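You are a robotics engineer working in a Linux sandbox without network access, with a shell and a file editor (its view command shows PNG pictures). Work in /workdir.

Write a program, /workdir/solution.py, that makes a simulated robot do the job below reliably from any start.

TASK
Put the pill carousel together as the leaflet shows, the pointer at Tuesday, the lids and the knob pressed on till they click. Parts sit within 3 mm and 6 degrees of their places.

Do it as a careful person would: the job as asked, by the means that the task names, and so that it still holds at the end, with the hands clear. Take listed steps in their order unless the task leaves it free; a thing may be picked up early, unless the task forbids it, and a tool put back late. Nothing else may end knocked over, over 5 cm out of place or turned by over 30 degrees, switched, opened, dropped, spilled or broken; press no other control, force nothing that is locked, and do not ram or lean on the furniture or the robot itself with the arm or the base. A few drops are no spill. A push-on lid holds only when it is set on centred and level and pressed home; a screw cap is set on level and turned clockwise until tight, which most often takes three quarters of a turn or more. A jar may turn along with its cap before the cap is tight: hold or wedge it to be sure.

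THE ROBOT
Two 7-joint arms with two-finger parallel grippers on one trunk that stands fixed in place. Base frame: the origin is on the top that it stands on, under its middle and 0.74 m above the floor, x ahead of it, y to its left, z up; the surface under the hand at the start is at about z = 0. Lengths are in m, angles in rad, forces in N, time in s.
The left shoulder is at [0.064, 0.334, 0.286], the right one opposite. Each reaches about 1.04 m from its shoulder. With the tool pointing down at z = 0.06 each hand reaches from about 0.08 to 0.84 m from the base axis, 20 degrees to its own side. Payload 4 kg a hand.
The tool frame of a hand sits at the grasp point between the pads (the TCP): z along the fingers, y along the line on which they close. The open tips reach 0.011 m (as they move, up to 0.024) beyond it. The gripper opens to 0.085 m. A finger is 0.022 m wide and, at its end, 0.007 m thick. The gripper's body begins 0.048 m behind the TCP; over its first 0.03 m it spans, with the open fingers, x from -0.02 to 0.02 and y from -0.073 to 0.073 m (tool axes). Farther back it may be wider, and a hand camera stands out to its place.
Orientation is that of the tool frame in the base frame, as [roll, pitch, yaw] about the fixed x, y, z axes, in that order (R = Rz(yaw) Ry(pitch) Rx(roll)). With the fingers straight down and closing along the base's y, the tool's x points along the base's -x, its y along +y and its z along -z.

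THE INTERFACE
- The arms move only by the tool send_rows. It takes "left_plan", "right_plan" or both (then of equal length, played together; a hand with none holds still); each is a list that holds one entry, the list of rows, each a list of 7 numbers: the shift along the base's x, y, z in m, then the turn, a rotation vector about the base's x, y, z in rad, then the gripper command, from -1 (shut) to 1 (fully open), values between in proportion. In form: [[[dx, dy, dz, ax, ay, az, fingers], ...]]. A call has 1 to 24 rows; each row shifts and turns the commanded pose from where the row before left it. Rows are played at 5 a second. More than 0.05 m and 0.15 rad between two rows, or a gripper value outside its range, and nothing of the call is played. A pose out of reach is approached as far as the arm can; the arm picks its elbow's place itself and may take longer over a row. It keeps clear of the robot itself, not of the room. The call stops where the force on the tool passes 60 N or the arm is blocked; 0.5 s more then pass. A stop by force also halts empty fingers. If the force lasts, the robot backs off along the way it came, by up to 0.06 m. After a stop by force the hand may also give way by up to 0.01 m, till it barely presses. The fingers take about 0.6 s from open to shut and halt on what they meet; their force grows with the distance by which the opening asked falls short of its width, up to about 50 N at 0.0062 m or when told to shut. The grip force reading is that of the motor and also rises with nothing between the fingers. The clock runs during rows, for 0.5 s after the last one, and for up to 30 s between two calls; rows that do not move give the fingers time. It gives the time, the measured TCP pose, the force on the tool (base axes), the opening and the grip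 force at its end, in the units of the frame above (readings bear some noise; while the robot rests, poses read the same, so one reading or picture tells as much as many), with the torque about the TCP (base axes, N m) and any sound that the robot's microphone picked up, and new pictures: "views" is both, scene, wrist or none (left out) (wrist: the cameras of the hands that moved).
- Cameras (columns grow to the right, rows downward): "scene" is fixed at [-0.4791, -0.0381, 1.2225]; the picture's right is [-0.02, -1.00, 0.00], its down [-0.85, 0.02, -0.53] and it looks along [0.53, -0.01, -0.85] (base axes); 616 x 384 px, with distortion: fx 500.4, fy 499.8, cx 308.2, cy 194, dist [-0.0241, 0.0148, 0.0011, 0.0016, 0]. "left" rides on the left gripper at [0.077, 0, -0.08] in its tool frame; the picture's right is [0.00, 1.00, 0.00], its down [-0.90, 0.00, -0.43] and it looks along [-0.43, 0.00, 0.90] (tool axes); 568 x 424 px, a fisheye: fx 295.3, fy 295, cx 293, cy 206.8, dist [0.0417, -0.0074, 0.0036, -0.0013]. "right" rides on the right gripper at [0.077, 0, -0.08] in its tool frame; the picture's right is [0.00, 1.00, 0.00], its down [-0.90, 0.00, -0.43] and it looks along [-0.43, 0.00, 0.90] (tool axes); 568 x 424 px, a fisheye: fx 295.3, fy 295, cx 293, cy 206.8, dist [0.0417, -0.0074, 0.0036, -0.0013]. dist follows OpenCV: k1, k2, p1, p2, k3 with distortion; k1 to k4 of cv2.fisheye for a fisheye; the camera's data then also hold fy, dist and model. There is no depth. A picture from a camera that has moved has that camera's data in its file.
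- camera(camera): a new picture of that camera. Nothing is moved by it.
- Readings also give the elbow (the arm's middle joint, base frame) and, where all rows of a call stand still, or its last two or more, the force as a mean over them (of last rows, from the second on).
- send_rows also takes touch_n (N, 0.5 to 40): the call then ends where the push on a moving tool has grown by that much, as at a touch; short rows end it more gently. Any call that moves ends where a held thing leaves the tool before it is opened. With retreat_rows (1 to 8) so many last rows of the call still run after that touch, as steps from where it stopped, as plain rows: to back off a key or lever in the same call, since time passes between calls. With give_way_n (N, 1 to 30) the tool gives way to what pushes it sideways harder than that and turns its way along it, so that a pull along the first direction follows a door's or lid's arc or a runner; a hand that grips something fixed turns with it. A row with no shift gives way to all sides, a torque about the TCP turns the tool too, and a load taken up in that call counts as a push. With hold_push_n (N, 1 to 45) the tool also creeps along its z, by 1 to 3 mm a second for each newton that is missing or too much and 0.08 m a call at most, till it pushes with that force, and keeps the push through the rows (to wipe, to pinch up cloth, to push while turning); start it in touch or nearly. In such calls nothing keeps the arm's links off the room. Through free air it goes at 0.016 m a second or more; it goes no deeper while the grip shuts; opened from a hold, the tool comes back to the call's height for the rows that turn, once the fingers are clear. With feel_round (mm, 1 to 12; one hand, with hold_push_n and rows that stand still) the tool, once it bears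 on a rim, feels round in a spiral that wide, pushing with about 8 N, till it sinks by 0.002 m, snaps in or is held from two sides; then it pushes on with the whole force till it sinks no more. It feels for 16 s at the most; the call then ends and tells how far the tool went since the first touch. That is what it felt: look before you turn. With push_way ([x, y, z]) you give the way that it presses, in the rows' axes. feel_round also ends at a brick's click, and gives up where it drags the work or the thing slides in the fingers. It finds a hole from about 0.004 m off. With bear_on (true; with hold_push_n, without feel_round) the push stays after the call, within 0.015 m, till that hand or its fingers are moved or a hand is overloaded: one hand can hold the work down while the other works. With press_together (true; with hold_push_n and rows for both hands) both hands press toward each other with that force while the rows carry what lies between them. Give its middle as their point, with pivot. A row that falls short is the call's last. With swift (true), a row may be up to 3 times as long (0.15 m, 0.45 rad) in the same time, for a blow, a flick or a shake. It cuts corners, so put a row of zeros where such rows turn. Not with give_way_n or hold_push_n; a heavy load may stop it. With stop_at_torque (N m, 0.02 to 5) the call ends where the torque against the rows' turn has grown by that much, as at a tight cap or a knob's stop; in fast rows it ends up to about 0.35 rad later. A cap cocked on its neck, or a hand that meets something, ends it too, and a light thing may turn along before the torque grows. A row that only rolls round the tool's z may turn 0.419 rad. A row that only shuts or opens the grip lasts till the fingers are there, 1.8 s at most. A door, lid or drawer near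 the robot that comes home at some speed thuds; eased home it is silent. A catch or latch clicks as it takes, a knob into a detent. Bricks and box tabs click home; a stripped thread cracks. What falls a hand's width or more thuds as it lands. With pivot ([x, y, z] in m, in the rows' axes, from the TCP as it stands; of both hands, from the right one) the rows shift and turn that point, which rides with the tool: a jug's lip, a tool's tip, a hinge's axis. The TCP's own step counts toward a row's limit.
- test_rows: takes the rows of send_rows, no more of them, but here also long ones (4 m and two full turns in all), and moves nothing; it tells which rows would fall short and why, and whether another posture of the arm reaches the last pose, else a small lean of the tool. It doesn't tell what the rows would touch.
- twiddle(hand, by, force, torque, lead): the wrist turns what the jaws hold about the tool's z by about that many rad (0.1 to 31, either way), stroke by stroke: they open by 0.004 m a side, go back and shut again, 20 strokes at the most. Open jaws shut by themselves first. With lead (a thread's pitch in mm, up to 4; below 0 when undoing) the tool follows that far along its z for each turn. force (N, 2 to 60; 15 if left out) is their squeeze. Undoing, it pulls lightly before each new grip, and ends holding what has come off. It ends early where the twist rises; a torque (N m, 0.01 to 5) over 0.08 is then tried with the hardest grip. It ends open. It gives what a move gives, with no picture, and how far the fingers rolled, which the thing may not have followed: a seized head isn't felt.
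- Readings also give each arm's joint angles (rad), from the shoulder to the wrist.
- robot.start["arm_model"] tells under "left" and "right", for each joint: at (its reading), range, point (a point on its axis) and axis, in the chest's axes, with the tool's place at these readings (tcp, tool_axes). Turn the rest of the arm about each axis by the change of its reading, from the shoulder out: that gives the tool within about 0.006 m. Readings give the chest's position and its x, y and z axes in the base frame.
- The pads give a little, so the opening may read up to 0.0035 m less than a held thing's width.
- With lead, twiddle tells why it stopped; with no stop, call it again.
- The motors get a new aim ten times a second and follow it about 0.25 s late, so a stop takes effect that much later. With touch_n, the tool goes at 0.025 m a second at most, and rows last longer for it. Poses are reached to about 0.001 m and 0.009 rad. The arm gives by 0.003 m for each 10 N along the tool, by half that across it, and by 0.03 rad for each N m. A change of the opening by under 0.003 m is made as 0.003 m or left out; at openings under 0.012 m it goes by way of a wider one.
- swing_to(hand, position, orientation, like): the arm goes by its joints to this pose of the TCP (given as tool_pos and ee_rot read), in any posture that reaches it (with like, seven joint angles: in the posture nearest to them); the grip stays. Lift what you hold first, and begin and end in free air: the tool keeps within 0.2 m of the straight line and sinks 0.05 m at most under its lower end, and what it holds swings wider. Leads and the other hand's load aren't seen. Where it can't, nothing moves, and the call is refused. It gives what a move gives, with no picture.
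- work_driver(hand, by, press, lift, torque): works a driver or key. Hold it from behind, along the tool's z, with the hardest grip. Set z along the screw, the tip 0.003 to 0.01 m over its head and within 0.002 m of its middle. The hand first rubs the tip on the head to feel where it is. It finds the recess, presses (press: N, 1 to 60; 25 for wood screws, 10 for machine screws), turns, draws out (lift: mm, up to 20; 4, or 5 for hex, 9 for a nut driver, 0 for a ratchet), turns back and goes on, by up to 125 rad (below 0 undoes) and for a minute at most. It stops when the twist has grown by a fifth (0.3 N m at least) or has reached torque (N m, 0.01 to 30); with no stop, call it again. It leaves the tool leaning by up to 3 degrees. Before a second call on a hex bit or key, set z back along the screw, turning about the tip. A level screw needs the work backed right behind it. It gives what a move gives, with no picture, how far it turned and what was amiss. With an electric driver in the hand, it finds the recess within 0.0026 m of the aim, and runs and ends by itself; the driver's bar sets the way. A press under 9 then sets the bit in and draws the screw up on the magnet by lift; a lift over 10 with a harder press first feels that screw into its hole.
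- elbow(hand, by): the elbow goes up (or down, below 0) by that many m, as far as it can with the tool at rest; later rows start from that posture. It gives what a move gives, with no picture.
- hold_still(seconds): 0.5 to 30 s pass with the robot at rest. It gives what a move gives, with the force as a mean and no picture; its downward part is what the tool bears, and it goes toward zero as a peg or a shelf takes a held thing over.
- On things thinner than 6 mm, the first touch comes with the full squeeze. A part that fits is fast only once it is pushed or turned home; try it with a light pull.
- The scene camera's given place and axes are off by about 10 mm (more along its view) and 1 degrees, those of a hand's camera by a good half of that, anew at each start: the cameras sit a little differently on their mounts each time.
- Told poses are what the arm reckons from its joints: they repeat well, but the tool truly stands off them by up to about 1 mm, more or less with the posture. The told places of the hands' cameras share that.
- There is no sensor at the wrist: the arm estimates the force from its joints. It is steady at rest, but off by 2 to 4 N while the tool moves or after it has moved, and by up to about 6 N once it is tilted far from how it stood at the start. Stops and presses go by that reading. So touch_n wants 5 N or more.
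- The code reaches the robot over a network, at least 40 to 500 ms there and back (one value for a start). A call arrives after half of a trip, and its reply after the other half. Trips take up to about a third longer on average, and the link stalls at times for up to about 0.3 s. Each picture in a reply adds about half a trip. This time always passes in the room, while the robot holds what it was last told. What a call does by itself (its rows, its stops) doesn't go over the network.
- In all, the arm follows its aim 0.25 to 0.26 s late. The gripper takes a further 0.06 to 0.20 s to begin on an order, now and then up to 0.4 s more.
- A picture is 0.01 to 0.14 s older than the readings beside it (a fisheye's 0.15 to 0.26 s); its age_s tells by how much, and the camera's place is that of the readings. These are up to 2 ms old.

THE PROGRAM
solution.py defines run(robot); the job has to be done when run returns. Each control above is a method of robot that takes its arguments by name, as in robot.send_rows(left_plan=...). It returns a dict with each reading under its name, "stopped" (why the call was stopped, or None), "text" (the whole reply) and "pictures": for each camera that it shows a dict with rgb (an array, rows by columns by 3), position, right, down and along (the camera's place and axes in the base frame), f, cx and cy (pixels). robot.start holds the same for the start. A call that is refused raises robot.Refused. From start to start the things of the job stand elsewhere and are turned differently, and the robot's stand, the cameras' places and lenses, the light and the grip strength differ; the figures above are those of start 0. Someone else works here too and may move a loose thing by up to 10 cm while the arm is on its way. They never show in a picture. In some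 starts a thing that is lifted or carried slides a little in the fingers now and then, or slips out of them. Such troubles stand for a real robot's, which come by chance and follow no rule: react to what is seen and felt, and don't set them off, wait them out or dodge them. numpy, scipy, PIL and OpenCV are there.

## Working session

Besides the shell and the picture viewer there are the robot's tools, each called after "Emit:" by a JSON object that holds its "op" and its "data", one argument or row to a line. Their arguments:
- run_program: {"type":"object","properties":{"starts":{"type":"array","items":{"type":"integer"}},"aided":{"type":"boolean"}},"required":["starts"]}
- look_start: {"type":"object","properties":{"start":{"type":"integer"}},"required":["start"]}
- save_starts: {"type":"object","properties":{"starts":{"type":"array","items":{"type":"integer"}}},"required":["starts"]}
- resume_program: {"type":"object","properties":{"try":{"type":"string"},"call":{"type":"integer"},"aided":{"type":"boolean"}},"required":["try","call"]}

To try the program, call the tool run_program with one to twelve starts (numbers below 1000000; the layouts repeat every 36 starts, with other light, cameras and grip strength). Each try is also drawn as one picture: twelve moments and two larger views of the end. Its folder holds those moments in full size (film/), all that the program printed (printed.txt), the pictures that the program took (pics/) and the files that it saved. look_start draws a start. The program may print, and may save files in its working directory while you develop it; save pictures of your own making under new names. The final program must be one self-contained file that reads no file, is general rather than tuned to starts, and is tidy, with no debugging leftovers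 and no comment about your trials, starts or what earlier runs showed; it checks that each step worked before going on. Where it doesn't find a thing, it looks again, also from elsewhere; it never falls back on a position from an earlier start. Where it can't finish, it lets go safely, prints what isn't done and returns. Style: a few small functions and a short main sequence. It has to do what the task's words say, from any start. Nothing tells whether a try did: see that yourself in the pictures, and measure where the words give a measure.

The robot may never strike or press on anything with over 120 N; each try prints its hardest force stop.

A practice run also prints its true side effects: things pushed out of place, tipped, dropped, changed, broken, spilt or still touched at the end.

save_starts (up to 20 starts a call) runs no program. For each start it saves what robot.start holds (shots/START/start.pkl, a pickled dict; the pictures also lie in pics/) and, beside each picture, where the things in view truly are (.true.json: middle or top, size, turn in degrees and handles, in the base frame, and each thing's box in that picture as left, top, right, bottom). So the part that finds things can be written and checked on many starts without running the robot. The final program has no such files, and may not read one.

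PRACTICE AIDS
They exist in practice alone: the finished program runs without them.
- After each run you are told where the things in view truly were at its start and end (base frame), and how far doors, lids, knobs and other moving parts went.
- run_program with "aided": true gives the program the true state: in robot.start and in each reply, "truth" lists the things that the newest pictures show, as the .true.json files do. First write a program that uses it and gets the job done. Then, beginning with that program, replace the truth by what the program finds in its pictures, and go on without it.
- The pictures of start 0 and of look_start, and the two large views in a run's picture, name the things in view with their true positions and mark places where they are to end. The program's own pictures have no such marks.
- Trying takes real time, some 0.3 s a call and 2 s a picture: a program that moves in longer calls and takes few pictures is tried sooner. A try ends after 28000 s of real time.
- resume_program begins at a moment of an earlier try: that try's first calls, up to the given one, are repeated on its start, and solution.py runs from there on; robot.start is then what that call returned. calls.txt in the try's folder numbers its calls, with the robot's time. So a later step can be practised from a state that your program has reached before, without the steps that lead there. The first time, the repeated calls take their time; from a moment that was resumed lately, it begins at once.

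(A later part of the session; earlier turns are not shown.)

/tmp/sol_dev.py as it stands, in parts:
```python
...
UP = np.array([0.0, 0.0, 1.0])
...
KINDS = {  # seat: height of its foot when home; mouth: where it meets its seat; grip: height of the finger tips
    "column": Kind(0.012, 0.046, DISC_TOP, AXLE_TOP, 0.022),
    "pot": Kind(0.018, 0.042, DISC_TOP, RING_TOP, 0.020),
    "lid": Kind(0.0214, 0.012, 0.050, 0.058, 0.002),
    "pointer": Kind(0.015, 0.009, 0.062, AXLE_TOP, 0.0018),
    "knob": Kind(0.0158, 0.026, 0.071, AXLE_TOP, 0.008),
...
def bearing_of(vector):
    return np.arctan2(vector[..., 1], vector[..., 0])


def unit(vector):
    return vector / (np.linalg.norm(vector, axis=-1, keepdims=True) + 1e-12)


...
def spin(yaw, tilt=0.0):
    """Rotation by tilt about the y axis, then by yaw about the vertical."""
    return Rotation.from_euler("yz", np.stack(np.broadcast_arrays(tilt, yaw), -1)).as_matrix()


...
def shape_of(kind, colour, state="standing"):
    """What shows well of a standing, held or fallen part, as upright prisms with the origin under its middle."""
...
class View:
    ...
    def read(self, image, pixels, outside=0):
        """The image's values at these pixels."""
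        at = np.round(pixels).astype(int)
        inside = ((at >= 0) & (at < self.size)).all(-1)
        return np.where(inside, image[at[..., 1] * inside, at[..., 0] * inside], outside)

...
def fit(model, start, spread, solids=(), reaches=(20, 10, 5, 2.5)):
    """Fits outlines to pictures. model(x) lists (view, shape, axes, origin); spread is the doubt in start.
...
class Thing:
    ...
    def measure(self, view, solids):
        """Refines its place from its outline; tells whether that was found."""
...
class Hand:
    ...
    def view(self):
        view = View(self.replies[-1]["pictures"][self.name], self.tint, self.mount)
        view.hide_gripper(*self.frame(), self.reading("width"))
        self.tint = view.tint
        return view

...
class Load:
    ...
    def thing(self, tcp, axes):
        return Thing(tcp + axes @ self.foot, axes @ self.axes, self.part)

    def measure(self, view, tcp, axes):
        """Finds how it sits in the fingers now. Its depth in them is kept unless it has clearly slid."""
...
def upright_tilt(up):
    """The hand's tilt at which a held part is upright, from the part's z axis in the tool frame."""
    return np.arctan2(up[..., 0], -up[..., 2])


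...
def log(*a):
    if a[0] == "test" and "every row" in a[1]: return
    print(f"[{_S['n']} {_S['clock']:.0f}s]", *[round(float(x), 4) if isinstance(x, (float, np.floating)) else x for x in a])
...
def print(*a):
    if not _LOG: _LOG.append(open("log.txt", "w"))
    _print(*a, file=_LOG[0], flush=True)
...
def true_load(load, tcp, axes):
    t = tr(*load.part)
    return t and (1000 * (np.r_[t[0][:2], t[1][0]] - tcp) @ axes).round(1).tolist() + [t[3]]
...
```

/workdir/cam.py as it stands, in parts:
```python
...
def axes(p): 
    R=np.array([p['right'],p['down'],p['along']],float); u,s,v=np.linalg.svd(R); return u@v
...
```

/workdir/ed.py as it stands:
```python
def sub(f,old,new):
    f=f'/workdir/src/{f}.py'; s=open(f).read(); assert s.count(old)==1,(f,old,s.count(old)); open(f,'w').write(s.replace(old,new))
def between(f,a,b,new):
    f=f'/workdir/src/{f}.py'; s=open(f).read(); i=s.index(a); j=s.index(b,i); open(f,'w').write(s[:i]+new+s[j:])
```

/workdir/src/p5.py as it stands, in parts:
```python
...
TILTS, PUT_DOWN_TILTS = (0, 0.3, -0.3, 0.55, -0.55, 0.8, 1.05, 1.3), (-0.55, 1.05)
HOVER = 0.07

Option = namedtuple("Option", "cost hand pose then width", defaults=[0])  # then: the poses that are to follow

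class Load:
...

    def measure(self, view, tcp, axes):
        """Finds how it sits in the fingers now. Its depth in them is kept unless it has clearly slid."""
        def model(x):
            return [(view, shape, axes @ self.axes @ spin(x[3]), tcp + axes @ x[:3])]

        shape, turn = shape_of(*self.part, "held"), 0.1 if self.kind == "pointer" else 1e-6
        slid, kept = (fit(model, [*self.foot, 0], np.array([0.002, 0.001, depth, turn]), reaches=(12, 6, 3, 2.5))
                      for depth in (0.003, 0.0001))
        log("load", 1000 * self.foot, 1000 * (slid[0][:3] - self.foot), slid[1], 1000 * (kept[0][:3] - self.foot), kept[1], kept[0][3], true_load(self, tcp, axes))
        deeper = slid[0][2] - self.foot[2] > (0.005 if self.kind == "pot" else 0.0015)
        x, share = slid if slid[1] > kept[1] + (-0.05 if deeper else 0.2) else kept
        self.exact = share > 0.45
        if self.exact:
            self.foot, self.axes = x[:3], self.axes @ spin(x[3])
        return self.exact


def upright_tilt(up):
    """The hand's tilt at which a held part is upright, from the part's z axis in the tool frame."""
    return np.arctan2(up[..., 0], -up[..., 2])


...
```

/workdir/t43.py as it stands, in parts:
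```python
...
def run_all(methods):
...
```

```bash
cd /workdir && sed -n 271,520p src/p5.py; cat src/dev.py src/exp.py
```

```text
        world, self.last_place = self.world, thing.place
        _, hand, hover, _, width = self.go(self.grasp_options(thing, self.hands, TILTS))
        hand.opening = opening_for(thing, width)
        view = hand.look()
        world.note_parts(view)
        if thing is not world.find(thing.part) or not thing.measure(view, world.solids([thing])):
            world.forget(thing.part)
            if not (thing.fallen or self.failures):
                self.look_at(self.last_place, [hand])
            raise Trouble("it is not where it was")
        option = min(self.grasp_options(thing, [hand], [hover[4]]), key=distance, default=None)
        if option is None or max(distance(option), np.linalg.norm(thing.place - self.last_place)) > 0.02:
            raise Trouble("it has to be taken another way")
        return option

    def take(self, thing):
        """Picks a part up and returns the hand that holds it."""
        _, hand, _, (pose,), width = self.approach(thing)
        hand.opening = opening_for(thing, width)
        hand.move(backed(pose, 0.045), shift=0.018)
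        feeling = {"touch_n": 10} if thing.fallen else {}
        hand.send(hand.rows(paced(line(hand.pose(), pose), 0.018)), still=1, **feeling)
        self.world.forget(thing.part)
        held = hand.grip(width, 0.004 if thing.upright else 0.024)
        log("width", hand.reading("width"), hand.opening, hand.reading("gripper_force"), 1000 * (hand.reading("tool_pos") - pose[:3]))
        if not held:
            hand.let_go(HOVER)
            raise Trouble("the fingers missed it")
        hand.load, hand.clicked = Load(thing, *hand.frame()), False
        self.lift(hand)
        return hand

    def lift(self, hand):
        """Lifts the held part clear of all round it: straight up if there is room, else back along the fingers."""
        pose = hand.pose()
        height = carry_heights(hand.load.kind)[-1 if self.world.over_base(pose) else 0]
        top = shifted(pose, max(height - hand.load.thing(*hand.frame()).solid[3], 0.002) * UP)
        gaps, clear = hand.gap(line(pose, top), loaded=False), shifted(pose, 0.012 * UP)
        hand.move(*([top] if gaps.min() > min(gaps[0], 0.004) - 0.002 else [clear, backed(clear, HOVER)]))

    def set_aside(self, hand):
        """Puts the held part down, as upright as can be, on a free spot from which it can be taken to its seat."""
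        world, load, options = self.world, hand.load, []
        tilt = load.tilt if load.exact else np.clip(load.tilt, *PUT_DOWN_TILTS)
        spheres = hand.spheres()
        height = max(1.25 * spheres[:, 3] - spheres[:, :3] @ tool_axes(np.array([0, 0, 0, 0, tilt]))[2])
        fitters = [other for other in self.hands if self.seat_poses(other, load.part, YAWS, 0.0)[2].any()]
        for x, y in itertools.product(np.arange(0.12, 0.5, 0.03), np.arange(-0.36, 0.37, 0.03)):
            spot = np.array([x, y, 0])
            room, upright = world.gap(spot[None] + 0.01 * UP), poses_at(spot + 0.01 * UP, 0 * UP, YAWS, 0.0)
            if room > 0.045 and any(other.reaches(upright).sum() > 8 for other in fitters or self.hands):
                poses = poses_at(spot, load.foot, YAWS[::2], tilt)
                poses[:, 2] = height
                cost = self.effort(hand, poses) + 2 * ramp(room, 0.09, 0.04) + np.linalg.norm(spot - hand.pose()[:3])
                fine = hand.reaches(poses) & (hand.gap(poses, hand.opening + 0.012) > 0.002)
                options += [Option(c, hand, shifted(pose, 0.058 * UP), [pose])
                            for c, pose in zip(cost[fine], poses[fine])]
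        hand.move(shifted(self.go(options).then[0], 0.01 * UP))
        hand.lower(height)
        thing, held = load.thing(*hand.frame()), hand.holds()
        self.last_place = thing.place
        if load.exact and held:
            world.loose.append(Thing(thing.place * (1, 1, 0), spin(bearing_of(thing.axes[:, 0])), load.part))
        hand.let_go(HOVER)

    def free_hands(self):
        """Gets the hands empty and clear."""
        for hand in self.hands:
            if hand.load is not None and hand.holds():
                self.lift(hand)
                self.set_aside(hand)
            elif hand.load is not None:
                self.last_place = hand.pose()[:3]
                hand.let_go(HOVER)

    # ---- fitting

    def seat_options(self, hand):
        """Ways to a pose from which the camera sees both the held part and its seat."""
        world, load, options = self.world, hand.load, []
        yaws = [world.base[2] - load.nose()] if load.kind == "pointer" else YAWS
        poses, gap, fine = self.seat_poses(hand, load.part, yaws, load.tilt)
        costs = self.effort(hand, poses) + 2 * ramp(gap, 0.014, 0.002)
        for height in carry_heights(load.kind):
            above = shifted(poses, (height - KINDS[load.kind].seat) * UP)
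            looks = shifted(above, -0.035 * heading(poses[:, 3]))
            room = np.min([hand.gap(at) for at in (looks, (looks + above) / 2, above)], 0)
            good = fine & hand.reaches(looks) & (room > 0.008)
            options += [Option(costs[i] + 10 * height, hand, looks[i], [above[i], poses[i]]) for i in np.flatnonzero(good)]
        return options

    def aim(self, hand):
        """Carries the held part next to its seat and returns the pose in which it is home."""
        world, load = self.world, hand.load
        for _ in range(4):
            yaw = self.go(self.seat_options(hand)).pose[3]
            view, expected = hand.look(), world.base
            if not (hand.holds() and load.measure(view, *hand.frame())):
                raise Trouble("it has slipped in the fingers")
            if not world.note_base(view, [load.thing(*hand.frame()).solid]):
                self.look_at(world.base[:2], [hand])
            elif np.linalg.norm(world.base[:2] - expected[:2]) < 0.01:
                yaw = world.base[2] - load.nose() if load.kind == "pointer" else yaw
                return poses_at(world.seat_of(*load.part), load.foot, yaw, load.tilt)[0]
        raise Trouble("the base cannot be measured")

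    def set_in(self, hand):
        """Lowers the held part into its seat, feeling round if it bears on the rim; tells whether it went in."""
        kind, home = KINDS[hand.load.kind], self.aim(hand)
        hand.move(shifted(home, (hand.pose()[2] - home[2]) * UP))
        hand.line_up(shifted(home, (kind.mouth - kind.seat + 0.004) * UP))
        left = hand.lower(home[2])
        log("touch", 1000 * (hand.reading("tool_pos") - home[:3]), hand.reading("ft_force"))
        if left > 0.0045 and hand.holds():
            left = hand.push(12, feel_round=3) - home[2]
            log("feel", 1000 * (hand.reading("tool_pos") - home[:3]), hand.reading("ft_force"), extra(self.replies[-1]))
        if not hand.holds():
            raise Trouble("it slipped from the fingers")
        if abs(left) > 0.0045:
            self.lift(hand)
        return abs(left) <= 0.0045

    def fit_in(self, hand):
        """Sets the held part in and lets go. What has no click to tell that it is home is checked in a picture."""
        world, part = self.world, hand.load.part
        if not (self.set_in(hand) or self.set_in(hand)):
            raise Trouble("it does not go in")
        thing, self.last_place = world.seated(part), world.seat_of(*part)
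        hand.let_go(0.025 if part[0] in CLICKING else HOVER)
        if part[0] not in CLICKING:
            view = hand.look()
            world.note_base(view, [thing.solid])
            thing = world.seated(part)
            if not (thing.measure(view, world.solids()) and world.is_home(thing)):
                raise Trouble("it does not sit right")
        world.loose.append(thing)

    def press(self, thing):
        """Presses on a lid or the knob with the shut finger tips until it clicks; tells whether it has."""
        if any(hand.clicked for hand in self.hands):
            return True
        poses = poses_at(thing.place + (KINDS[thing.kind].height + 0.014) * UP, tip_reach(0) * UP, YAWS, (0.0, 0.3))
        _, hand, pose, *_ = self.go([option for hand in self.hands for option in
                                    self.options(hand, poses, self.effort(hand, poses) + 5 * poses[:, 4], 0.004)])
        hand.set_fingers(0.0)
        left = hand.lower(pose[2] - 0.014)
        log("top", 1000 * left)
        for force in (24, 35, 45):
            if left > -0.003 and not hand.clicked:
                z = hand.push(force)
                log("press", force, 1000 * (z - pose[2] + 0.014), hand.reading("ft_force"), hand.clicked)
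        hand.move(shifted(pose, 0.025 * UP))
        if left <= -0.003:
            self.world.forget(thing.part)
            raise Trouble("it is not in its seat")
        return hand.clicked

    def do(self, part):
        """Does whatever a part needs next, until it is in place."""
        world = self.world
        self.failures, self.last_place = 0, world.seat_of(*part)
        for hand in self.hands:
            hand.clicked = False
        for _ in range(24):
            try:
                self.free_hands()
                thing = world.find(part) or self.seek(part)
                if world.is_home(thing) and (part[0] not in CLICKING or self.press(thing)):
                    world.forget(part)
                    world.fitted.append(part)
                    return
                hand = self.take(thing)
                if hand.load.exact and self.seat_options(hand):
                    self.fit_in(hand)
            except (Trouble, self.robot.Refused) as trouble:
                print(f"{part[1]} {part[0]}: {trouble}")
                self.failures += 1
                if self.failures > 13:
                    break
                if self.failures % 6 == 0:
                    world.forget(part)
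        raise Trouble(f"the {part[1]} {part[0]} could not be fitted")

    def turn_pointer(self, pointer):
        """Pinches the pointer's head and swings it round the axle to Tuesday."""
        axle, start = pointer.place + 0.011 * UP, bearing_of(pointer.axes[:, 0])
        yaws, options = np.linspace(start, start + wrap(self.world.base[2] - start), 8), []
        for hand, way in itertools.product(self.hands, (1, -1)):
            arc = poses_at(axle, np.array([-0.033 * way, 0, tip_reach(0.024) - 0.008]), yaws + (way < 0) * np.pi, 0.0)
            if hand.reaches(arc).all():
                options.append(Option(self.effort(hand, arc).max(), hand, backed(arc[0], HOVER), list(arc)))
        _, hand, _, arc, _ = self.go(options)
        hand.set_fingers(0.036)
        hand.move(arc[0], shift=0.018)
        if hand.grip(0.024, 0.008):
            hand.move(*arc, shift=0.005)
        hand.let_go(HOVER)

    def check(self):
        """Looks the whole carousel over, and turns the pointer back if it has moved."""
        world = self.world
        for self.failures in range(6):
            with contextlib.suppress(Trouble):
                view = self.picture_of(world.base[:2], distance=0.3)
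                found = world.note_base(view)
                pointer = world.pointer_in(view)
                log("check", found, pointer and wrap(bearing_of(pointer.axes[:, 0]) - world.base[2]), tr("pointer", "black"), tr("base", "carousel"))
                if found and pointer and not world.is_home(pointer):
                    self.turn_pointer(pointer)
                elif found and pointer and all(world.shows_lid(view, day) for day in DAYS):
                    return
        raise Trouble("the finished carousel does not look right")

    def finish(self):
        """Puts down what is still held and takes both hands away."""
        with contextlib.suppress(Trouble, self.robot.Refused):
            self.free_hands()
        for hand in self.hands:
            with contextlib.suppress(Trouble, self.robot.Refused):
                if hand.load is not None:
                    hand.lower(0.0)
                    hand.let_go(HOVER)
                if not hand.parked:
                    self.park(hand)


def run(robot):
    job = Job(robot)
    try:
        job.survey()
        for part in STEPS:
            log("=====", *part)
            job.do(part)
        job.check()
    except (Trouble, robot.Refused) as trouble:
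        left = [f"{colour} {kind}" for kind, colour in STEPS if (kind, colour) not in job.world.fitted]
        print(f"Stopped: {trouble}. Not fitted: {', '.join(left) or 'nothing'}.")
    job.finish()


# ---- development hooks
import pickle, time
np.set_printoptions(precision=4, suppress=True, linewidth=200)
_S = {"n": 0, "clock": 0, "truth": None}
def log(*a):
    if a[0] == "test" and "every row" in a[1]: return
    print(f"[{_S['n']} {_S['clock']:.0f}s]", *[round(float(x), 4) if isinstance(x, (float, np.floating)) else x for x in a])
_print = print
_LOG = []
def print(*a):
    if not _LOG: _LOG.append(open("log.txt", "w"))
    _print(*a, file=_LOG[0], flush=True)
def extra(reply):
    return [l for l in reply["text"].split("\n") if not l.startswith(("left_", "right_", "clock", "chest", "left joints", "right joints", "stopped"))]
def tr(kind, colour):
    t = (_S["truth"] or {}).get(f"{colour} {kind}")
    return t and (t["centre"], t["foot_top_z"], t["yaw"], t["tilt"])
def true_load(load, tcp, axes):
    t = tr(*load.part)
    return t and (1000 * (np.r_[t[0][:2], t[1][0]] - tcp) @ axes).round(1).tolist() + [t[3]]
class Spy:
    def __init__(s, r): s.r = r; s.start = r.start; s.Refused = r.Refused
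    def __getattr__(s, name):
        def call(**k):
            reply = getattr(s.r, name)(**k); _S["n"] += 1
            if name != "test_rows":
                _S["clock"] = reply.get("clock", 0)
                if reply.get("truth"): _S["truth"] = {t["name"].replace("pill ", ""): t for t in reply["truth"]}
                if "heard" in reply["text"] or reply["stopped"] and "as much as" not in reply["stopped"]: log("!!", reply["stopped"], extra(reply))
            return reply
        return call
_view = Hand.view
def _spy_view(self):
    v = _view(self)
    job = _S.get("job"); w = job.world if job else None
    rec = dict(hand=self.name, reply=self.replies[-1], mount=self.mount, tint=self.tint,
               load=None if self.load is None else dict(vars(self.load)), base=None if w is None else w.base,
               leaflet=None if w is None else w.leaflet, fitted=[] if w is None else list(w.fitted),
               loose=[] if w is None else [(t.place, t.axes, t.part, t.votes[t.part]) for t in w.loose])
    _S.setdefault("files", []).append(f"view{_S['n']:04d}{self.name[0]}.pkl")
    pickle.dump(rec, open(_S["files"][-1], "wb"))
    return v
Hand.view = _spy_view
def dump(what, job, part, spot, n):
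    w = job.world
    pickle.dump(dict(part=part, spot=np.array(spot), views=_S["files"][-n:], base=w.base, leaflet=w.leaflet, fitted=list(w.fitted),
                     loose=[(t.place, t.axes, t.part, t.votes[t.part]) for t in w.loose]), open(f"{what}{_S['n']:04d}.pkl", "wb"))
_survey = Job.survey
def _spy_survey(self):
    _S["job"] = self
    _survey(self)
    log("things", [(t.colour, t.kind, t.place[:2].round(3).tolist(), round(t.votes[t.part], 1)) for t in self.world.loose if self.world.find(t.part) is not t or t.votes[t.part] < 0.5],
        "missing", [s for s in STEPS if not self.world.find(s)])
Job.survey = _spy_survey
_run = run
def run(robot):
    t = time.time(); c = time.process_time()
    try: _run(Spy(robot))
    except Exception:
        import traceback; print(traceback.format_exc()); _print(traceback.format_exc()[-400:])
    finally: _print("real", round(time.time() - t), "cpu", round(time.process_time() - c))


# ---- injected slips
_X = {"left": None, "rng": None, "count": {}}
_take = Job.take
def _exp_take(self, thing):
    _X["rng"] = rng = _X["rng"] or np.random.default_rng(int(1e4 * self.robot.start["left_tool_pos"][0]) + EXP_SEED)
    p = EXP_P[thing.kind] * (_X["count"].get(thing.part, 0) < 1)
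    _X["left"] = int(rng.integers(1, 34)) if rng.random() < p else None
    return _take(self, thing)
Job.take = _exp_take
_send = Hand.send
def _exp_send(self, rows=(), still=0, **options):
    rows = list(rows)
    if self.load is None or _X["left"] is None or not rows or "touch_n" in options:
        return _send(self, rows, still, **options)
    if len(rows) < _X["left"]:
        _X["left"] -= len(rows)
        return _send(self, rows, still, **options)
    k, _X["left"] = _X["left"] - 1, None
    _X["count"][self.load.part] = 1
    wide = self.finger_order() + 2 * 0.011 / 0.085
    _send(self, [r if i < k else r[:6] + [wide] for i, r in enumerate(rows[:k + 3])] + [[0.0] * 6 + [wide]])
    reply = _send(self, still=3)
    log("DROP", self.load.part, self.pose(), np.linalg.norm(self.pose()[:2] - self.world.base[:2]))
    self.replies[:] = [dict(reply, stopped="the held thing left the tool")]
    return self.replies[-1]
Hand.send = _exp_send
EXP_SEED, EXP_P = 0, dict(column=0.8, pot=0.5, lid=0.4, pointer=0.9, knob=0.9)
```

```bash
cd /workdir && cat t42.py t43.py off.py ed.py sumlog.py; ls runs; ls runs/016_start10 | head -20
```

```text
# dataset of first in-hand looks with truth
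exec(open('off.py').read())
D=[]
for run in sorted(glob.glob('runs/0*_start*')):
    if run[5:8] not in ('012','013','015','016') : continue
    prev=None
    for f in sorted(glob.glob(run+'/view*.pkl')):
        r=pickle.load(open(f,'rb')); L=r['load']; first=L is not None and prev is None; prev=L
        if not first or not L['exact']: continue
        t,b=truth(r,*L['part']),truth(r,'base','carousel')
        if not t or not b or t['foot_top_z'][0]<.04: continue
        r,h,v=load(f); tcp,ax=h.frame(); w=World(r['leaflet']); w.base=r['base']; w.fitted=r['fitted']
        ld=Load.__new__(Load); vars(ld).update(L)
        if not w.note_base(v,[ld.thing(tcp,ax).solid]): continue
        yaw=np.radians(t['yaw']-90); tf=np.r_[t['centre'][:2],t['foot_top_z'][0]]-(L['kind']=='pointer')*.0163*heading(yaw)*(1 if t['tilt']<90 else -1)
        D.append(dict(f=f,part=L['part'],tilt=L['tilt'],true_foot=tf,true_tilt=t['tilt'],true_yaw=yaw,base_err=np.r_[w.base[:2]-b['centre'][:2],0],base_yaw_err=wrap(w.base[2]-np.radians(b['yaw']-90))))
pickle.dump(D,open('held.pkl','wb')); print(len(D))
exec(open('off.py').read())
import collections,sys
D=pickle.load(open('held.pkl','rb'))
def run_all(methods):
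  R=collections.defaultdict(list)
  for d in D:
    r,h,v=load(d['f']); tcp,ax=h.frame(); L=r['load']; yaw=h.pose()[3]; B=spin(yaw)
    for name,m in methods.items():
        ld=Load.__new__(Load); vars(ld).update(copy.deepcopy(L)); s=m(ld,v,tcp,ax)
        e=(tcp+ax@ld.foot-d['true_foot']-d['base_err'])@B*1000
        turn=np.degrees(wrap(2*(bearing_of(ax@ld.axes[:,0])-d['true_yaw']-d['base_yaw_err']))/2)
        R[d['part'][0],abs(d['tilt'])>.1,name].append((*e,s,turn,d['f'][5:]))
  for k in sorted(R):
    a=np.array([x[:5] for x in R[k]]); n=np.hypot(a[:,0],a[:,1])
    print(*k,len(a),'mean',a[:,:3].mean(0).round(1),'sd',a[:,:3].std(0).round(1),'max',n.max().round(1),'>1.6: %d'%(n>1.6).sum(),'share',np.percentile(a[:,3],[0,50]).round(2),*(['turn',a[:,4].round(1)] if k[0]=='pointer' else []))
  return R
def kept(ld,v,tcp,axes,sx=.002,sy=.001,sz=.0001):
    shape,turn=shape_of(*ld.part,"held"),.1 if ld.kind=='pointer' else 1e-6
    x,s=fit(lambda x:[(v,shape,axes@ld.axes@spin(x[3]),tcp+axes@x[:3])],[*ld.foot,0],np.array([sx,sy,sz,turn]),reaches=(12,6,3,2.5)); ld.foot,ld.axes=x[:3],ld.axes@spin(x[3]); return s
if __name__=='__main__':
    R=run_all(dict(hover=lambda *a:1,kept=kept))
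    for k in R:
        if k[2]=='hover': print([(np.round(x[:3],1).tolist(),x[5]) for x in R[k] if np.linalg.norm(x[:3])>2.5])
import subprocess; subprocess.run('cat src/p[1-9].py src/dev.py > /tmp/sol_dev.py',shell=True)
exec(open('/tmp/sol_dev.py').read())
Hand.view=_view; print=_print; log=lambda *a: None
import glob, show
def load(f):
    r=pickle.load(open(f,'rb'))
    h=Hand(r['hand'],None,[r['reply']],World(r['leaflet'])); h.mount=r['mount']; h.tint=r['tint']
    return r,h,h.view()
def truth_of(run):
    T={}
    for f in sorted(glob.glob(run+'/view*.pkl')):
        for t in pickle.load(open(f,'rb'))['reply'].get('truth',[]): T.setdefault(t['name'].replace('pill ',''),t)
    return T
def calib(fs,base):
    vs=[load(f)[2] for f in fs]; shape=base_shape()
    return fit(lambda x: [(copy.copy(v).remount(x[:6]), shape, spin(x[8]), x[6:] * (1, 1, 0)) for v in vs],
               [0]*6+list(base), np.array([0.005] * 3 + [0.008] * 3 + [0.01, 0.01, 0.1]), [(*base[:2],.005,0,.081)], (24, 12, 6, 3, 2.5))
def crop(v,shape,axes,origin,half=50,k=5,solids=()):
    c=v.pixels(origin+corners_of(shape).mean(0)@axes.T).astype(int); x0,y0=np.clip(c-half,0,v.size-2*half)
    im=cv2.resize(show.rgb(v)[y0:y0+2*half,x0:x0+2*half],None,fx=k,fy=k,interpolation=cv2.INTER_CUBIC)
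    for p in shape:
        local,at,n,good=find_edges(v,p,axes,origin,2.5,solids)
        for q,a,g in zip(v.pixels(local@axes.T+origin),at,good):
            cv2.circle(im,tuple(np.round((q-(x0,y0)+.5)*k-.5).astype(int).tolist()),1,(0,0,255) if g else (255,0,255),-1)
    return im
def truth(r,kind,colour):
    return ([t for t in r['reply'].get('truth',[]) if t['name'].replace('pill ','')==f"{colour} {kind}"]+[None])[0]
def held(pattern,kind):
    for f in sorted(glob.glob(pattern+'/view*.pkl')):
        r=pickle.load(open(f,'rb'))
        if r['load'] and r['load']['kind']==kind and r['reply'][r['hand']+'_tool_pos'][2]<.17: yield f
def sub(f,old,new):
    f=f'/workdir/src/{f}.py'; s=open(f).read(); assert s.count(old)==1,(f,old,s.count(old)); open(f,'w').write(s.replace(old,new))
def between(f,a,b,new):
    f=f'/workdir/src/{f}.py'; s=open(f).read(); i=s.index(a); j=s.index(b,i); open(f,'w').write(s[:i]+new+s[j:])
import sys,re
full='-v' in sys.argv
for run in sys.argv[1:]:
    if run=='-v': continue
    print('##',run); last=None; rep=0
    for l in open(run+'/log.txt'):
        l=re.sub(r' +',' ',l.rstrip()).replace('np.float64','').replace('; the commanded pose is now the measured one','')
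        if re.search(r'\] (go|base|lined up|top|width|seat|mark|elbow|calibrate|press 24 .*True)',l) or "heard: snap" in l: continue
        if not full and re.search(r'\] (load|measure|touch|=====|press .*True|press 24|test|!! .*sank|!! None|things \[\] missing \[\])',l): continue
        if 'the held thing left the tool' in l and '!!' not in l: continue
        l=re.sub(r'(\d\.\d\d\d?)\d+',r'\1',l); l=re.sub(r'^\[(\d+) \d+s\]',r'\1',l)
        l=re.sub(r"fallen \[(\([^)]*\), \([^)]*\)).*?\] (None|\(\[.*)",r'fallen \1 \2',l)
        l=re.sub(r"\['the (left|right) tool went.*",'',l)
        if l==last: rep+=1; continue
        if rep: print('  x',rep+1)
        last,rep=l,0
        print(l[:170])
002_start1
004_start5
005_start5
006_start5
006_start7
007_start0
007_start1
007_start11
007_start14
007_start2
007_start20
007_start27
007_start3
008_start7
009_start5
009_start7
010_start0
010_start1
010_start11
010_start14
010_start2
010_start3
011_start1
011_start11
011_start14
011_start2
011_start20
012_start0
012_start3
012_start4
012_start6
013_start0
013_start6
013_start8
013_start9
014_start0
015_start0
016_start10
016_start12
016_start13
016_start15
016_start16
016_start17
016_start18
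016_start19
calls.txt
film
film.png
locate0201.pkl
locate0213.pkl
log.txt
pics
printed.txt
solution.py
view0000l.pkl
view0000r.pkl
view0006l.pkl
view0009l.pkl
view0012l.pkl
view0015l.pkl
view0019l.pkl
view0023l.pkl
view0026l.pkl
view0032r.pkl
view0035r.pkl
```

```bash
cd /workdir && cat > t44.py <<'EOF'
__name__='x'
exec(open('t43.py').read())
REC=[]
def horiz(ld,v,tcp,axes,bias=.0007,a=1.2,b=.5,rec=False):
    th=ld.thing(tcp,axes); shape,turn=shape_of(*ld.part,"held"),.1 if ld.kind=='pointer' else 1e-6
    x,s=fit(lambda x:[(v,shape,spin(x[2])@th.axes,th.place+(x[0],x[1],-bias))],np.zeros(3),np.array([.002,.002,turn]),reaches=(12,6,3,2.5))
    sight=v.eye-th.place; slant=np.hypot(*sight[:2])/sight[2]
    if rec: REC.append((ld.kind,ld.tilt,slant,*(x*(1,1,0))@spin(bearing_of(sight))*1000,s))
    sh=x*(1,1,0); u=unit(sight*(1,1,0)); sh=sh-u*(sh@u)*(1-1/(a+b*slant**2))
    ld.foot=ld.foot+sh@axes; ld.axes=axes.T@spin(x[2])@th.axes
    return s
R=run_all(dict(hover=lambda *a:1,h0=lambda *a:horiz(*a,bias=0,a=1,b=0),h7=lambda *a:horiz(*a,a=1,b=0,rec=True),fuse=horiz))
for k in ('pot','lid','column','pointer','knob'):
    a=np.array([r[1:] for r in REC if r[0]==k])
    for t in np.unique(a[:,0].round(2)):
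        m=a[abs(a[:,0]-t)<.006]; print(k,t,len(m),'slant',m[:,1].mean().round(2),'along',np.percentile(m[:,2],[0,50,100]).round(1),'across',np.percentile(m[:,3],[0,50,100]).round(1))
EOF
time python3 t44.py
```

```text
column False fuse 12 mean [-0.9  0.2 -0.2] sd [0.4 0.3 0.4] max 1.9 >1.6: 2 share [0.59 0.82]
column False h0 12 mean [-0.8  0.2 -0.2] sd [0.4 0.3 0.4] max 1.7 >1.6: 1 share [0.71 0.82]
column False h7 12 mean [-1.3  0.2 -0.2] sd [0.4 0.3 0.4] max 2.1 >1.6: 4 share [0.59 0.82]
column False hover 12 mean [ 0.   0.  -0.2] sd [0.5 0.6 0.4] max 1.7 >1.6: 1 share [1. 1.]
column True fuse 3 mean [-2.3  0.8 -0.3] sd [0.5 0.3 0. ] max 3.0 >1.6: 3 share [0.61 0.64]
column True h0 3 mean [-2.   0.8 -0.3] sd [0.6 0.3 0. ] max 2.8 >1.6: 2 share [0.7  0.83]
column True h7 3 mean [-2.7  0.9 -0.3] sd [0.6 0.3 0. ] max 3.6 >1.6: 3 share [0.61 0.64]
column True hover 3 mean [-1.7  0.2 -0.3] sd [0.3 0.4 0. ] max 2.1 >1.6: 2 share [1. 1.]
lid False fuse 64 mean [-0.8  0.1  0. ] sd [0.5 0.5 0.3] max 2.1 >1.6: 5 share [0.41 0.94]
lid False h0 64 mean [-0.6  0.2  0. ] sd [0.5 0.5 0.3] max 1.6 >1.6: 1 share [0.38 0.97]
lid False h7 64 mean [-1.1  0.1  0. ] sd [0.5 0.5 0.3] max 2.1 >1.6: 7 share [0.41 0.94]
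lid False hover 64 mean [-0.2  0.1  0. ] sd [0.8 0.7 0.3] max 2.1 >1.6: 7 share [1. 1.]
lid True fuse 11 mean [-1.1 -0.1  0.1] sd [0.9 0.6 0.4] max 2.7 >1.6: 3 share [0.63 0.89]
lid True h0 11 mean [-1.2 -0.1  0.1] sd [0.7 0.6 0.4] max 2.7 >1.6: 4 share [0.71 0.97]
lid True h7 11 mean [-1.8 -0.2  0.1] sd [0.9 0.6 0.4] max 3.3 >1.6: 6 share [0.63 0.89]
lid True hover 11 mean [-0.3 -0.3  0.1] sd [1.2 0.7 0.4] max 2.7 >1.6: 3 share [1. 1.]
pointer False fuse 10 mean [-1.5  0.3  0.1] sd [0.6 0.5 0.2] max 2.3 >1.6: 5 share [0.61 0.73] turn [ 0.3 -0.7 -0.2 -0.1  0.3 -0.4  0.5  0.4 -0.2  0.6]
pointer False h0 10 mean [-1.3  0.2  0.1] sd [0.6 0.5 0.2] max 2.3 >1.6: 4 share [0.58 0.75] turn [ 0.7 -0.4 -0.1  0.4  0.2 -0.8  0.7  0.6 -0.3  0.6]
pointer False h7 10 mean [-1.7  0.3  0.1] sd [0.6 0.5 0.2] max 2.9 >1.6: 7 share [0.61 0.73] turn [ 0.3 -0.7 -0.2 -0.1  0.3 -0.4  0.5  0.4 -0.2  0.6]
pointer False hover 10 mean [-0.8  0.1  0.1] sd [0.9 0.6 0.2] max 2.1 >1.6: 3 share [1. 1.] turn [ 0.2 -0.7  0.3 -0.1  1.3 -1.7  2.6  1.6  0.1  0.5]
pot False fuse 74 mean [-1.1  0.1  0. ] sd [0.6 0.6 0.3] max 2.6 >1.6: 20 share [0.63 0.89]
pot False h0 74 mean [-0.8  0.2  0. ] sd [0.6 0.6 0.3] max 2.2 >1.6: 13 share [0.66 0.88]
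pot False h7 74 mean [-1.4  0.1  0. ] sd [0.6 0.6 0.3] max 2.8 >1.6: 33 share [0.63 0.89]
pot False hover 74 mean [-0.3  0.1  0. ] sd [0.8 0.8 0.3] max 2.5 >1.6: 12 share [1. 1.]
pot True fuse 21 mean [-2.6  0.   0.2] sd [1.1 0.6 0.3] max 5.4 >1.6: 18 share [0.78 0.9 ]
pot True h0 21 mean [-2.8  0.   0.2] sd [1.9 0.5 0.3] max 6.8 >1.6: 18 share [0.62 0.89]
pot True h7 21 mean [-4.3  0.   0.2] sd [2.5 0.6 0.3] max 9.7 >1.6: 20 share [0.78 0.9 ]
pot True hover 21 mean [-1.  -0.   0.2] sd [0.9 0.7 0.3] max 2.8 >1.6: 7 share [1. 1.]
pot -0.55 4 slant 1.67 along [-8.5 -7.7 -4.7] across [-0.9  0.1  0.7]
pot -0.3 15 slant 1.05 along [-5.2 -2.4 -0.9] across [-0.9  0.1  1.1]
pot -0.29 1 slant 1.06 along [-1.8 -1.8 -1.8] across [-0.9 -0.9 -0.9]
pot -0.01 7 slant 0.64 along [-1.3 -0.6 -0.4] across [-0.8 -0.4  0.5]
pot 0.0 68 slant 0.63 along [-3.1 -1.1  0.9] across [-1.3  0.1  1.6]
pot 0.01 13 slant 0.61 along [-2.1 -0.9  0.1] across [-0.8  0.2  1.1]
pot 0.3 1 slant 0.31 along [-0.1 -0.1 -0.1] across [0.7 0.7 0.7]
lid -0.31 3 slant 1.28 along [-2.2 -1.4 -0.2] across [-0.1  0.6  0.6]
lid -0.3 5 slant 1.31 along [-1.8 -1.4 -0.2] across [-0.7 -0.1  0.6]
lid -0.29 2 slant 1.23 along [-3.4 -2.4 -1.5] across [0.3 0.7 1.1]
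lid -0.01 12 slant 0.74 along [-1.6 -0.9  0.7] across [-1.  -0.1  1.2]
lid 0.0 60 slant 0.73 along [-2.8 -0.9  0.7] across [-1.1  0.1  1.5]
lid 0.01 10 slant 0.7 along [-1.5 -0.9  0.5] across [-0.6 -0.3  0.3]
lid 0.3 3 slant 0.36 along [-1.6 -1.5 -0.5] across [-0.9 -0.1  0.8]
column -0.3 3 slant 1.04 along [-1.5 -1.  -0.7] across [0.4 0.5 0.9]
column -0.01 2 slant 0.64 along [-1.5 -1.1 -0.7] across [-0.3  0.2  0.8]
column 0.0 10 slant 0.62 along [-2.5 -1.2 -0.5] across [-0.8 -0.2  1.3]
column 0.01 1 slant 0.58 along [-1.4 -1.4 -1.4] across [0.7 0.7 0.7]
pointer -0.01 2 slant 0.68 along [-2.1 -0.8  0.5] across [0.1 0.2 0.2]
pointer 0.0 7 slant 0.71 along [-1.9 -0.9  0.5] across [-0.4  0.1  0.6]
pointer 0.01 3 slant 0.72 along [-1.7 -1.6  0.7] across [0.  0.6 0.6]Traceback (most recent call last):
  File "/workdir/t44.py", line 15, in <module>
    for t in np.unique(a[:,0].round(2)):
                       ~^^^^^
IndexError: too many indices for array: array is 1-dimensional, but 2 were indexed

real	0m12.745s
user	0m12.703s
sys	0m0.585s
```

```bash
cd /workdir && cat > t44.py <<'EOF'
__name__='x'
exec(open('t43.py').read())
REC=[]
def horiz(ld,v,tcp,axes,bias=.0012,a=1.2,b=.5,rec=False):
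    th=ld.thing(tcp,axes); shape,turn=shape_of(*ld.part,"held"),.1 if ld.kind=='pointer' else 1e-6
    x,s=fit(lambda x:[(v,shape,spin(x[2])@th.axes,th.place+(x[0],x[1],bias))],np.zeros(3),np.array([.002,.002,turn]),reaches=(12,6,3,2.5))
    sight=v.eye-th.place; slant=np.hypot(*sight[:2])/sight[2]
    if rec: REC.append((ld.kind,ld.tilt,slant,*(x*(1,1,0))@spin(bearing_of(sight))*1000,s))
    sh=x*(1,1,0); u=unit(sight*(1,1,0)); sh=sh-u*(sh@u)*(1-1/(a+b*slant**2))
    ld.foot=ld.foot+sh@axes; ld.axes=axes.T@spin(x[2])@th.axes
    return s
R=run_all(dict(h12=lambda *a:horiz(*a,a=1,b=0,rec=True),fuse=horiz,fuse2=lambda *a:horiz(*a,a=1,b=1.0)))
for k in ('pot','lid','column','pointer'):
    a=np.array([r[1:] for r in REC if r[0]==k])
    for t in np.unique(a[:,0].round(1)):
        m=a[abs(a[:,0]-t)<.051]; print(k,t,len(m),'slant',m[:,1].mean().round(2),'along',np.percentile(m[:,2],[0,50,100]).round(1),'across',np.percentile(m[:,3],[0,50,100]).round(1))
print([(d['part'][0],round(d['tilt'],2),d['true_tilt']) for d in D if d['true_tilt']>1])
EOF
time python3 t44.py
```

```text
column False fuse 12 mean [ 0.1  0.2 -0.2] sd [0.4 0.4 0.4] max 1.0 >1.6: 0 share [0.66 0.76]
column False fuse2 12 mean [ 0.1  0.2 -0.2] sd [0.4 0.4 0.4] max 1.0 >1.6: 0 share [0.66 0.76]
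column False h12 12 mean [ 0.1  0.2 -0.2] sd [0.5 0.4 0.4] max 0.9 >1.6: 0 share [0.66 0.76]
column True fuse 3 mean [-1.   0.7 -0.3] sd [0.4 0.3 0. ] max 1.7 >1.6: 1 share [0.78 0.85]
column True fuse2 3 mean [-1.1  0.7 -0.3] sd [0.4 0.3 0. ] max 1.7 >1.6: 1 share [0.78 0.85]
column True h12 3 mean [-0.6  0.7 -0.3] sd [0.5 0.3 0. ] max 1.3 >1.6: 0 share [0.78 0.85]
lid False fuse 64 mean [0.1 0.1 0. ] sd [0.5 0.5 0.3] max 1.5 >1.6: 0 share [0.38 0.97]
lid False fuse2 64 mean [0.1 0.1 0. ] sd [0.5 0.5 0.3] max 1.5 >1.6: 0 share [0.38 0.97]
lid False h12 64 mean [0.2 0.1 0. ] sd [0.5 0.5 0.3] max 1.7 >1.6: 1 share [0.38 0.97]
lid True fuse 11 mean [-0.2 -0.   0.1] sd [0.8 0.5 0.4] max 1.7 >1.6: 1 share [0.58 0.94]
lid True fuse2 11 mean [-0.3 -0.   0.1] sd [0.9 0.5 0.4] max 1.8 >1.6: 2 share [0.58 0.94]
lid True h12 11 mean [-0.  -0.   0.1] sd [0.7 0.5 0.4] max 1.5 >1.6: 0 share [0.58 0.94]
pointer False fuse 10 mean [-0.6  0.2  0.1] sd [0.6 0.5 0.2] max 1.5 >1.6: 0 share [0.62 0.72] turn [ 1.7  0.3  0.6  0.9 -0.2 -1.6  1.1  0.3  0.2  1.4]
pointer False fuse2 10 mean [-0.6  0.2  0.1] sd [0.6 0.5 0.2] max 1.5 >1.6: 0 share [0.62 0.72] turn [ 1.7  0.3  0.6  0.9 -0.2 -1.6  1.1  0.3  0.2  1.4]
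pointer False h12 10 mean [-0.5  0.2  0.1] sd [0.6 0.5 0.2] max 1.6 >1.6: 0 share [0.62 0.72] turn [ 1.7  0.3  0.6  0.9 -0.2 -1.6  1.1  0.3  0.2  1.4]
pot False fuse 74 mean [0.  0.1 0. ] sd [0.6 0.6 0.3] max 1.9 >1.6: 2 share [0.37 0.81]
pot False fuse2 74 mean [0.  0.1 0. ] sd [0.6 0.6 0.3] max 1.9 >1.6: 2 share [0.37 0.81]
pot False h12 74 mean [0.2 0.2 0. ] sd [0.7 0.6 0.3] max 1.9 >1.6: 3 share [0.37 0.81]
pot True fuse 21 mean [-0.7  0.   0.2] sd [0.8 0.7 0.3] max 2.6 >1.6: 2 share [0.6  0.76]
pot True fuse2 21 mean [-0.7  0.   0.2] sd [0.8 0.7 0.3] max 2.7 >1.6: 3 share [0.6  0.76]
pot True h12 21 mean [-0.4 -0.   0.2] sd [1.  0.7 0.3] max 2.3 >1.6: 5 share [0.6  0.76]
pot -0.6 2 slant 1.64 along [0.6 0.9 1.2] across [-0.8 -0.3  0.3]
pot -0.5 3 slant 1.7 along [-1.1 -1.   0.6] across [-0.8  0.3  1.5]
pot -0.3 16 slant 1.05 along [-1.7  1.   2.5] across [-1.5  0.   1.6]
pot -0.0 74 slant 0.63 along [-1.7  0.5  2.7] across [-1.3  0.   1.6]
pot 0.3 1 slant 0.31 along [0.6 0.6 0.6] across [0.6 0.6 0.6]
lid -0.3 8 slant 1.27 along [-1.1  0.5  2. ] across [-0.6  0.5  1.1]
lid -0.0 64 slant 0.73 along [-1.5  0.5  1.9] across [-1.2  0.1  1.6]
lid 0.3 3 slant 0.36 along [-1.  -0.9  0.3] across [-0.9 -0.2  1. ]
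column -0.3 3 slant 1.04 along [0.8 1.2 1.3] across [0.4 0.4 0.9]
column 0.0 12 slant 0.62 along [-1.   0.1  0.9] across [-0.8  0.2  1.3]
pointer 0.0 10 slant 0.71 along [-0.9  0.3  2.1] across [-0.4  0.1  0.7]
[('pointer', np.float64(0.0), 179), ('column', np.float64(-0.3), 180)]
real	0m13.943s
user	0m14.025s
sys	0m0.478s
```

```bash
cd /workdir && cat > t44.py <<'EOF'
__name__='x'
exec(open('t43.py').read())
REC=[]
def horiz(ld,v,tcp,axes,bias=.0012,a=1.2,b=.5,rec=False,pre=0.):
    th=ld.thing(tcp,axes); shape,turn=shape_of(*ld.part,"held"),.1 if ld.kind=='pointer' else 1e-6
    x,s=fit(lambda x:[(v,shape,spin(x[2])@th.axes,th.place+(x[0],x[1],pre))],np.zeros(3),np.array([.002,.002,turn]),reaches=(12,6,3,2.5))
    sight=v.eye-th.place-KINDS[ld.kind].height*UP; slant=np.hypot(*sight[:2])/sight[2]; u=unit(sight*(1,1,0))
    sh=x*(1,1,0)+bias*slant*u
    if rec: REC.append((ld.kind,ld.tilt,slant,*sh@spin(bearing_of(sight))*1000,s))
    sh=sh-u*(sh@u)*(1-1/(a+b*slant**2))
    ld.foot=ld.foot+sh@axes; ld.axes=axes.T@spin(x[2])@th.axes
    return s
R=run_all(dict(post=lambda *a:horiz(*a,a=1,b=0,rec=True),fuse=horiz))
for k in ('pot','lid','column','pointer'):
    a=np.array([r[1:] for r in REC if r[0]==k])
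    for t in np.unique(a[:,0].round(1)):
        m=a[abs(a[:,0]-t)<.051]; print(k,t,len(m),'slant',m[:,1].mean().round(2),'along',np.percentile(m[:,2],[0,50,100]).round(1),'across',np.percentile(m[:,3],[0,50,100]).round(1))
EOF
time python3 t44.py
```

```text
column False fuse 12 mean [ 0.2  0.2 -0.2] sd [0.4 0.3 0.4] max 0.9 >1.6: 0 share [0.71 0.82]
column False post 12 mean [ 0.3  0.2 -0.2] sd [0.4 0.3 0.4] max 0.8 >1.6: 0 share [0.71 0.82]
column True fuse 3 mean [-1.   0.8 -0.3] sd [0.4 0.3 0. ] max 1.6 >1.6: 1 share [0.7  0.83]
column True post 3 mean [ 0.3  0.7 -0.3] sd [0.7 0.3 0. ] max 1.2 >1.6: 0 share [0.7  0.83]
lid False fuse 64 mean [0.2 0.1 0. ] sd [0.5 0.5 0.3] max 1.6 >1.6: 0 share [0.38 0.97]
lid False post 64 mean [0.4 0.1 0. ] sd [0.5 0.5 0.3] max 1.9 >1.6: 3 share [0.38 0.97]
lid True fuse 11 mean [-0.1 -0.1  0.1] sd [0.9 0.5 0.4] max 1.6 >1.6: 0 share [0.71 0.97]
lid True post 11 mean [ 0.3 -0.1  0.1] sd [0.7 0.5 0.4] max 1.4 >1.6: 0 share [0.71 0.97]
pointer False fuse 10 mean [-0.5  0.2  0.1] sd [0.6 0.5 0.2] max 1.4 >1.6: 0 share [0.58 0.75] turn [ 0.7 -0.4 -0.1  0.4  0.2 -0.8  0.7  0.6 -0.3  0.6]
pointer False post 10 mean [-0.3  0.2  0.1] sd [0.6 0.5 0.2] max 1.4 >1.6: 0 share [0.58 0.75] turn [ 0.7 -0.4 -0.1  0.4  0.2 -0.8  0.7  0.6 -0.3  0.6]
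pot False fuse 74 mean [0.1 0.2 0. ] sd [0.6 0.6 0.3] max 1.8 >1.6: 2 share [0.66 0.88]
pot False post 74 mean [0.3 0.2 0. ] sd [0.6 0.6 0.3] max 2.1 >1.6: 4 share [0.66 0.88]
pot True fuse 21 mean [-0.7  0.   0.2] sd [0.8 0.5 0.3] max 2.7 >1.6: 2 share [0.62 0.89]
pot True post 21 mean [-0.2  0.   0.2] sd [1.  0.5 0.3] max 1.8 >1.6: 3 share [0.62 0.89]
pot -0.6 2 slant 3.98 along [1.  1.8 2.5] across [-0.7 -0.3  0. ]
pot -0.5 3 slant 4.31 along [-0.7 -0.2  1. ] across [-0.5  0.   1.1]
pot -0.3 16 slant 1.83 along [-1.5  1.2  2.9] across [-1.1  0.   1.1]
pot -0.0 74 slant 0.94 along [-1.4  0.7  2.7] across [-1.2  0.1  1.5]
pot 0.3 1 slant 0.44 along [0.7 0.7 0.7] across [0.7 0.7 0.7]
lid -0.3 8 slant 1.49 along [-0.8  0.9  2.5] across [-0.7  0.5  1.1]
lid -0.0 64 slant 0.82 along [-1.3  0.6  2.3] across [-1.1  0.1  1.6]
lid 0.3 3 slant 0.4 along [-0.9 -0.8  0.3] across [-1.  -0.2  0.8]
column -0.3 3 slant 1.93 along [1.5 2.1 2.3] across [0.4 0.4 0.9]
column 0.0 12 slant 0.97 along [-0.8  0.4  1. ] across [-0.8  0.1  1.3]
pointer 0.0 10 slant 0.78 along [-0.7  0.5  2.1] across [-0.4  0.1  0.7]
real	0m10.426s
user	0m10.569s
sys	0m0.452s
```

```bash
cd /workdir && cp -r src src_v3 && python3 - <<'EOF'
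from ed import *
between('p5','''    def measure(self, view, tcp, axes):''','''def upright_tilt(up):''','''    def measure(self, view, tcp, axes):
        """Refines how it sits in the fingers; tells whether that is still about as it was taken."""
        thing, shape = self.thing(tcp, axes), shape_of(*self.part, "held")
        x, share = fit(lambda x: [(view, shape, spin(x[2]) @ thing.axes, thing.place + x * (1, 1, 0))], np.zeros(3),
                       np.array([0.002, 0.002, 0.1 if self.kind == "pointer" else 1e-6]), reaches=(12, 6, 3, 2.5))
        sight = view.eye - thing.place - KINDS[self.kind].height * UP
        shift = (x + NEAR_FIELD_DEPTH * sight / sight[2]) * (1, 1, 0)
        log("load", 1000 * self.foot, 1000 * shift @ spin(bearing_of(sight)), x[2], share, true_load(self, tcp, axes))
        self.exact = share > 0.3 and np.linalg.norm(shift) < 0.0025 + 0.001 * np.hypot(*sight[:2]) / sight[2]
        if self.exact:
            self.foot, self.axes = self.foot + 0.8 * shift @ axes, self.axes @ spin(x[2])
        return self.exact


''')
sub('p5','HOVER = 0.07\n','HOVER = 0.07\nNEAR_FIELD_DEPTH = 0.001  # a held part looks this much higher than it is against the base\n')
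EOF
cat > t45.py <<'EOF'
__name__='x'
exec(open('t43.py').read())
R=run_all(dict(new=lambda ld,*a:ld.measure(*a)))
EOF
python3 t45.py; grep -n "Refused\|farther" runs/016_start13/log.txt; grep -n -B6 "out of reach" runs/016_start17/log.txt | cut -c1-200 | head -40
```

```text
column False new 12 mean [ 0.1  0.1 -0.2] sd [0.4 0.3 0.4] max 1.1 >1.6: 0 share [1. 1.]
column True new 3 mean [-0.4  0.6 -0.3] sd [0.6 0.3 0. ] max 1.2 >1.6: 0 share [1. 1.]
lid False new 64 mean [0.1 0.1 0. ] sd [0.5 0.5 0.3] max 1.6 >1.6: 1 share [1. 1.]
lid True new 11 mean [-0.  -0.1  0.1] sd [0.7 0.5 0.4] max 1.5 >1.6: 0 share [1. 1.]
pointer False new 10 mean [-0.6  0.2  0.1] sd [0.6 0.5 0.2] max 1.4 >1.6: 0 share [1. 1.] turn [ 0.7 -0.4 -0.1  0.4  0.2 -0.8  0.7  0.6 -0.3  0.6]
pot False new 74 mean [0.  0.2 0. ] sd [0.6 0.6 0.3] max 1.9 >1.6: 2 share [1. 1.]
pot True new 21 mean [-0.7  0.   0.2] sd [0.9 0.5 0.3] max 2.7 >1.6: 4 share [1. 1.]
135:green lid: row 1 steps farther than a row can; nothing moved
179-[344 627s] touch [-0.2058  0.2313  1.2364] [ 0.7 -0.7  2.5]
180-[347 630s] go right 0.2379 [0.3536 0.1849 0.0996 5.7596 0.    ] 0.0999
181-[350 636s] top 1.4473
182-[351 637s] press 24 0.2473 [-2.6 -4.  23.5] False
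183-[352 639s] !! None ['heard: snap']
184-[352 639s] press 35 -0.6527 [-4.7 -8.  35.2] True
185:green lid: the right hand did not get there: out of reach
--
194-[368 666s] touch [0.6105 0.5266 0.711 ] [ 0.5 -0.5  1.1]
195-[371 669s] go right 0.2296 [0.3017 0.2089 0.0996 5.7596 0.    ] 0.1006
196-[374 675s] top 1.1473
197-[375 676s] press 24 0.3473 [-2.4 -4.6 23.7] False
198-[376 678s] !! None ['heard: snap']
199-[376 678s] press 35 -0.6527 [-3.7 -9.2 34.2] True
200:yellow lid: the right hand did not get there: out of reach
--
209-[394 706s] touch [0.2053 0.4508 1.4099] [ 0.9 -0.3  1.9]
210-[397 709s] go right 0.0508 [0.2505 0.1839 0.0996 0.5236 0.    ] 0.1018
211-[400 715s] top 1.1473
212-[401 716s] press 24 0.2473 [-0.7 -3.2 23.7] False
213-[402 718s] !! None ['heard: snap']
214-[402 718s] press 35 -0.5527 [-1.7 -8.1 35.2] True
215:orange lid: the right hand did not get there: out of reach
```

```bash
cd /workdir && sed -n '345,360p' runs/016_start17/calls.txt | cut -c1-400; sed -n 128,137p runs/016_start13/log.txt | cut -c1-220; grep -n "Refused\|refused" runs/016_start13/calls.txt | cut -c1-500
```

```text
345 628.7 s send_rows
346 629.8 s send_rows
347 630.2 s test_rows
348 631.5 s send_rows
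349 633.4 s send_rows
350 635.8 s send_rows
351 637.4 s send_rows
352 639.0 s send_rows
353 640.1 s send_rows
354 640.5 s test_rows
355 643.4 s send_rows
356 645.8 s send_rows
357 647.3 s send_rows
358 648.9 s send_rows
359 650.8 s send_rows
360 652.3 s send_rows
green lid: it has slipped in the fingers
[234 370s] go right 0.683 [0.1189 0.2094 0.0825 0.5236 0.    ] 0.1209
[240 378s] go right 0.0589 [0.0786 0.1687 0.1563 0.7854 0.2   ] 0.1563
[245 386s] go left -3.1244 [ 0.1678  0.1979  0.1601  6.0214 -0.5   ] 0.3102
[248 391s] go left -3.2668 [ 0.1205  0.1616  0.1601  4.7124 -0.5   ] 0.1608
[251 397s] elbow 0.0633 0.0148 0.5194
[254 402s] go right -2.1373 [ 0.0781  0.1861  0.1601  3.6652 -0.5   ] 0.3045
green lid: row 1 steps farther than a row can; nothing moved
[256 407s] go right 0.3416 [0.1502 0.1593 0.1563 2.0944 0.2   ] 0.2422
[259 414s] elbow -0.0672 -0.0354 0.5777
```

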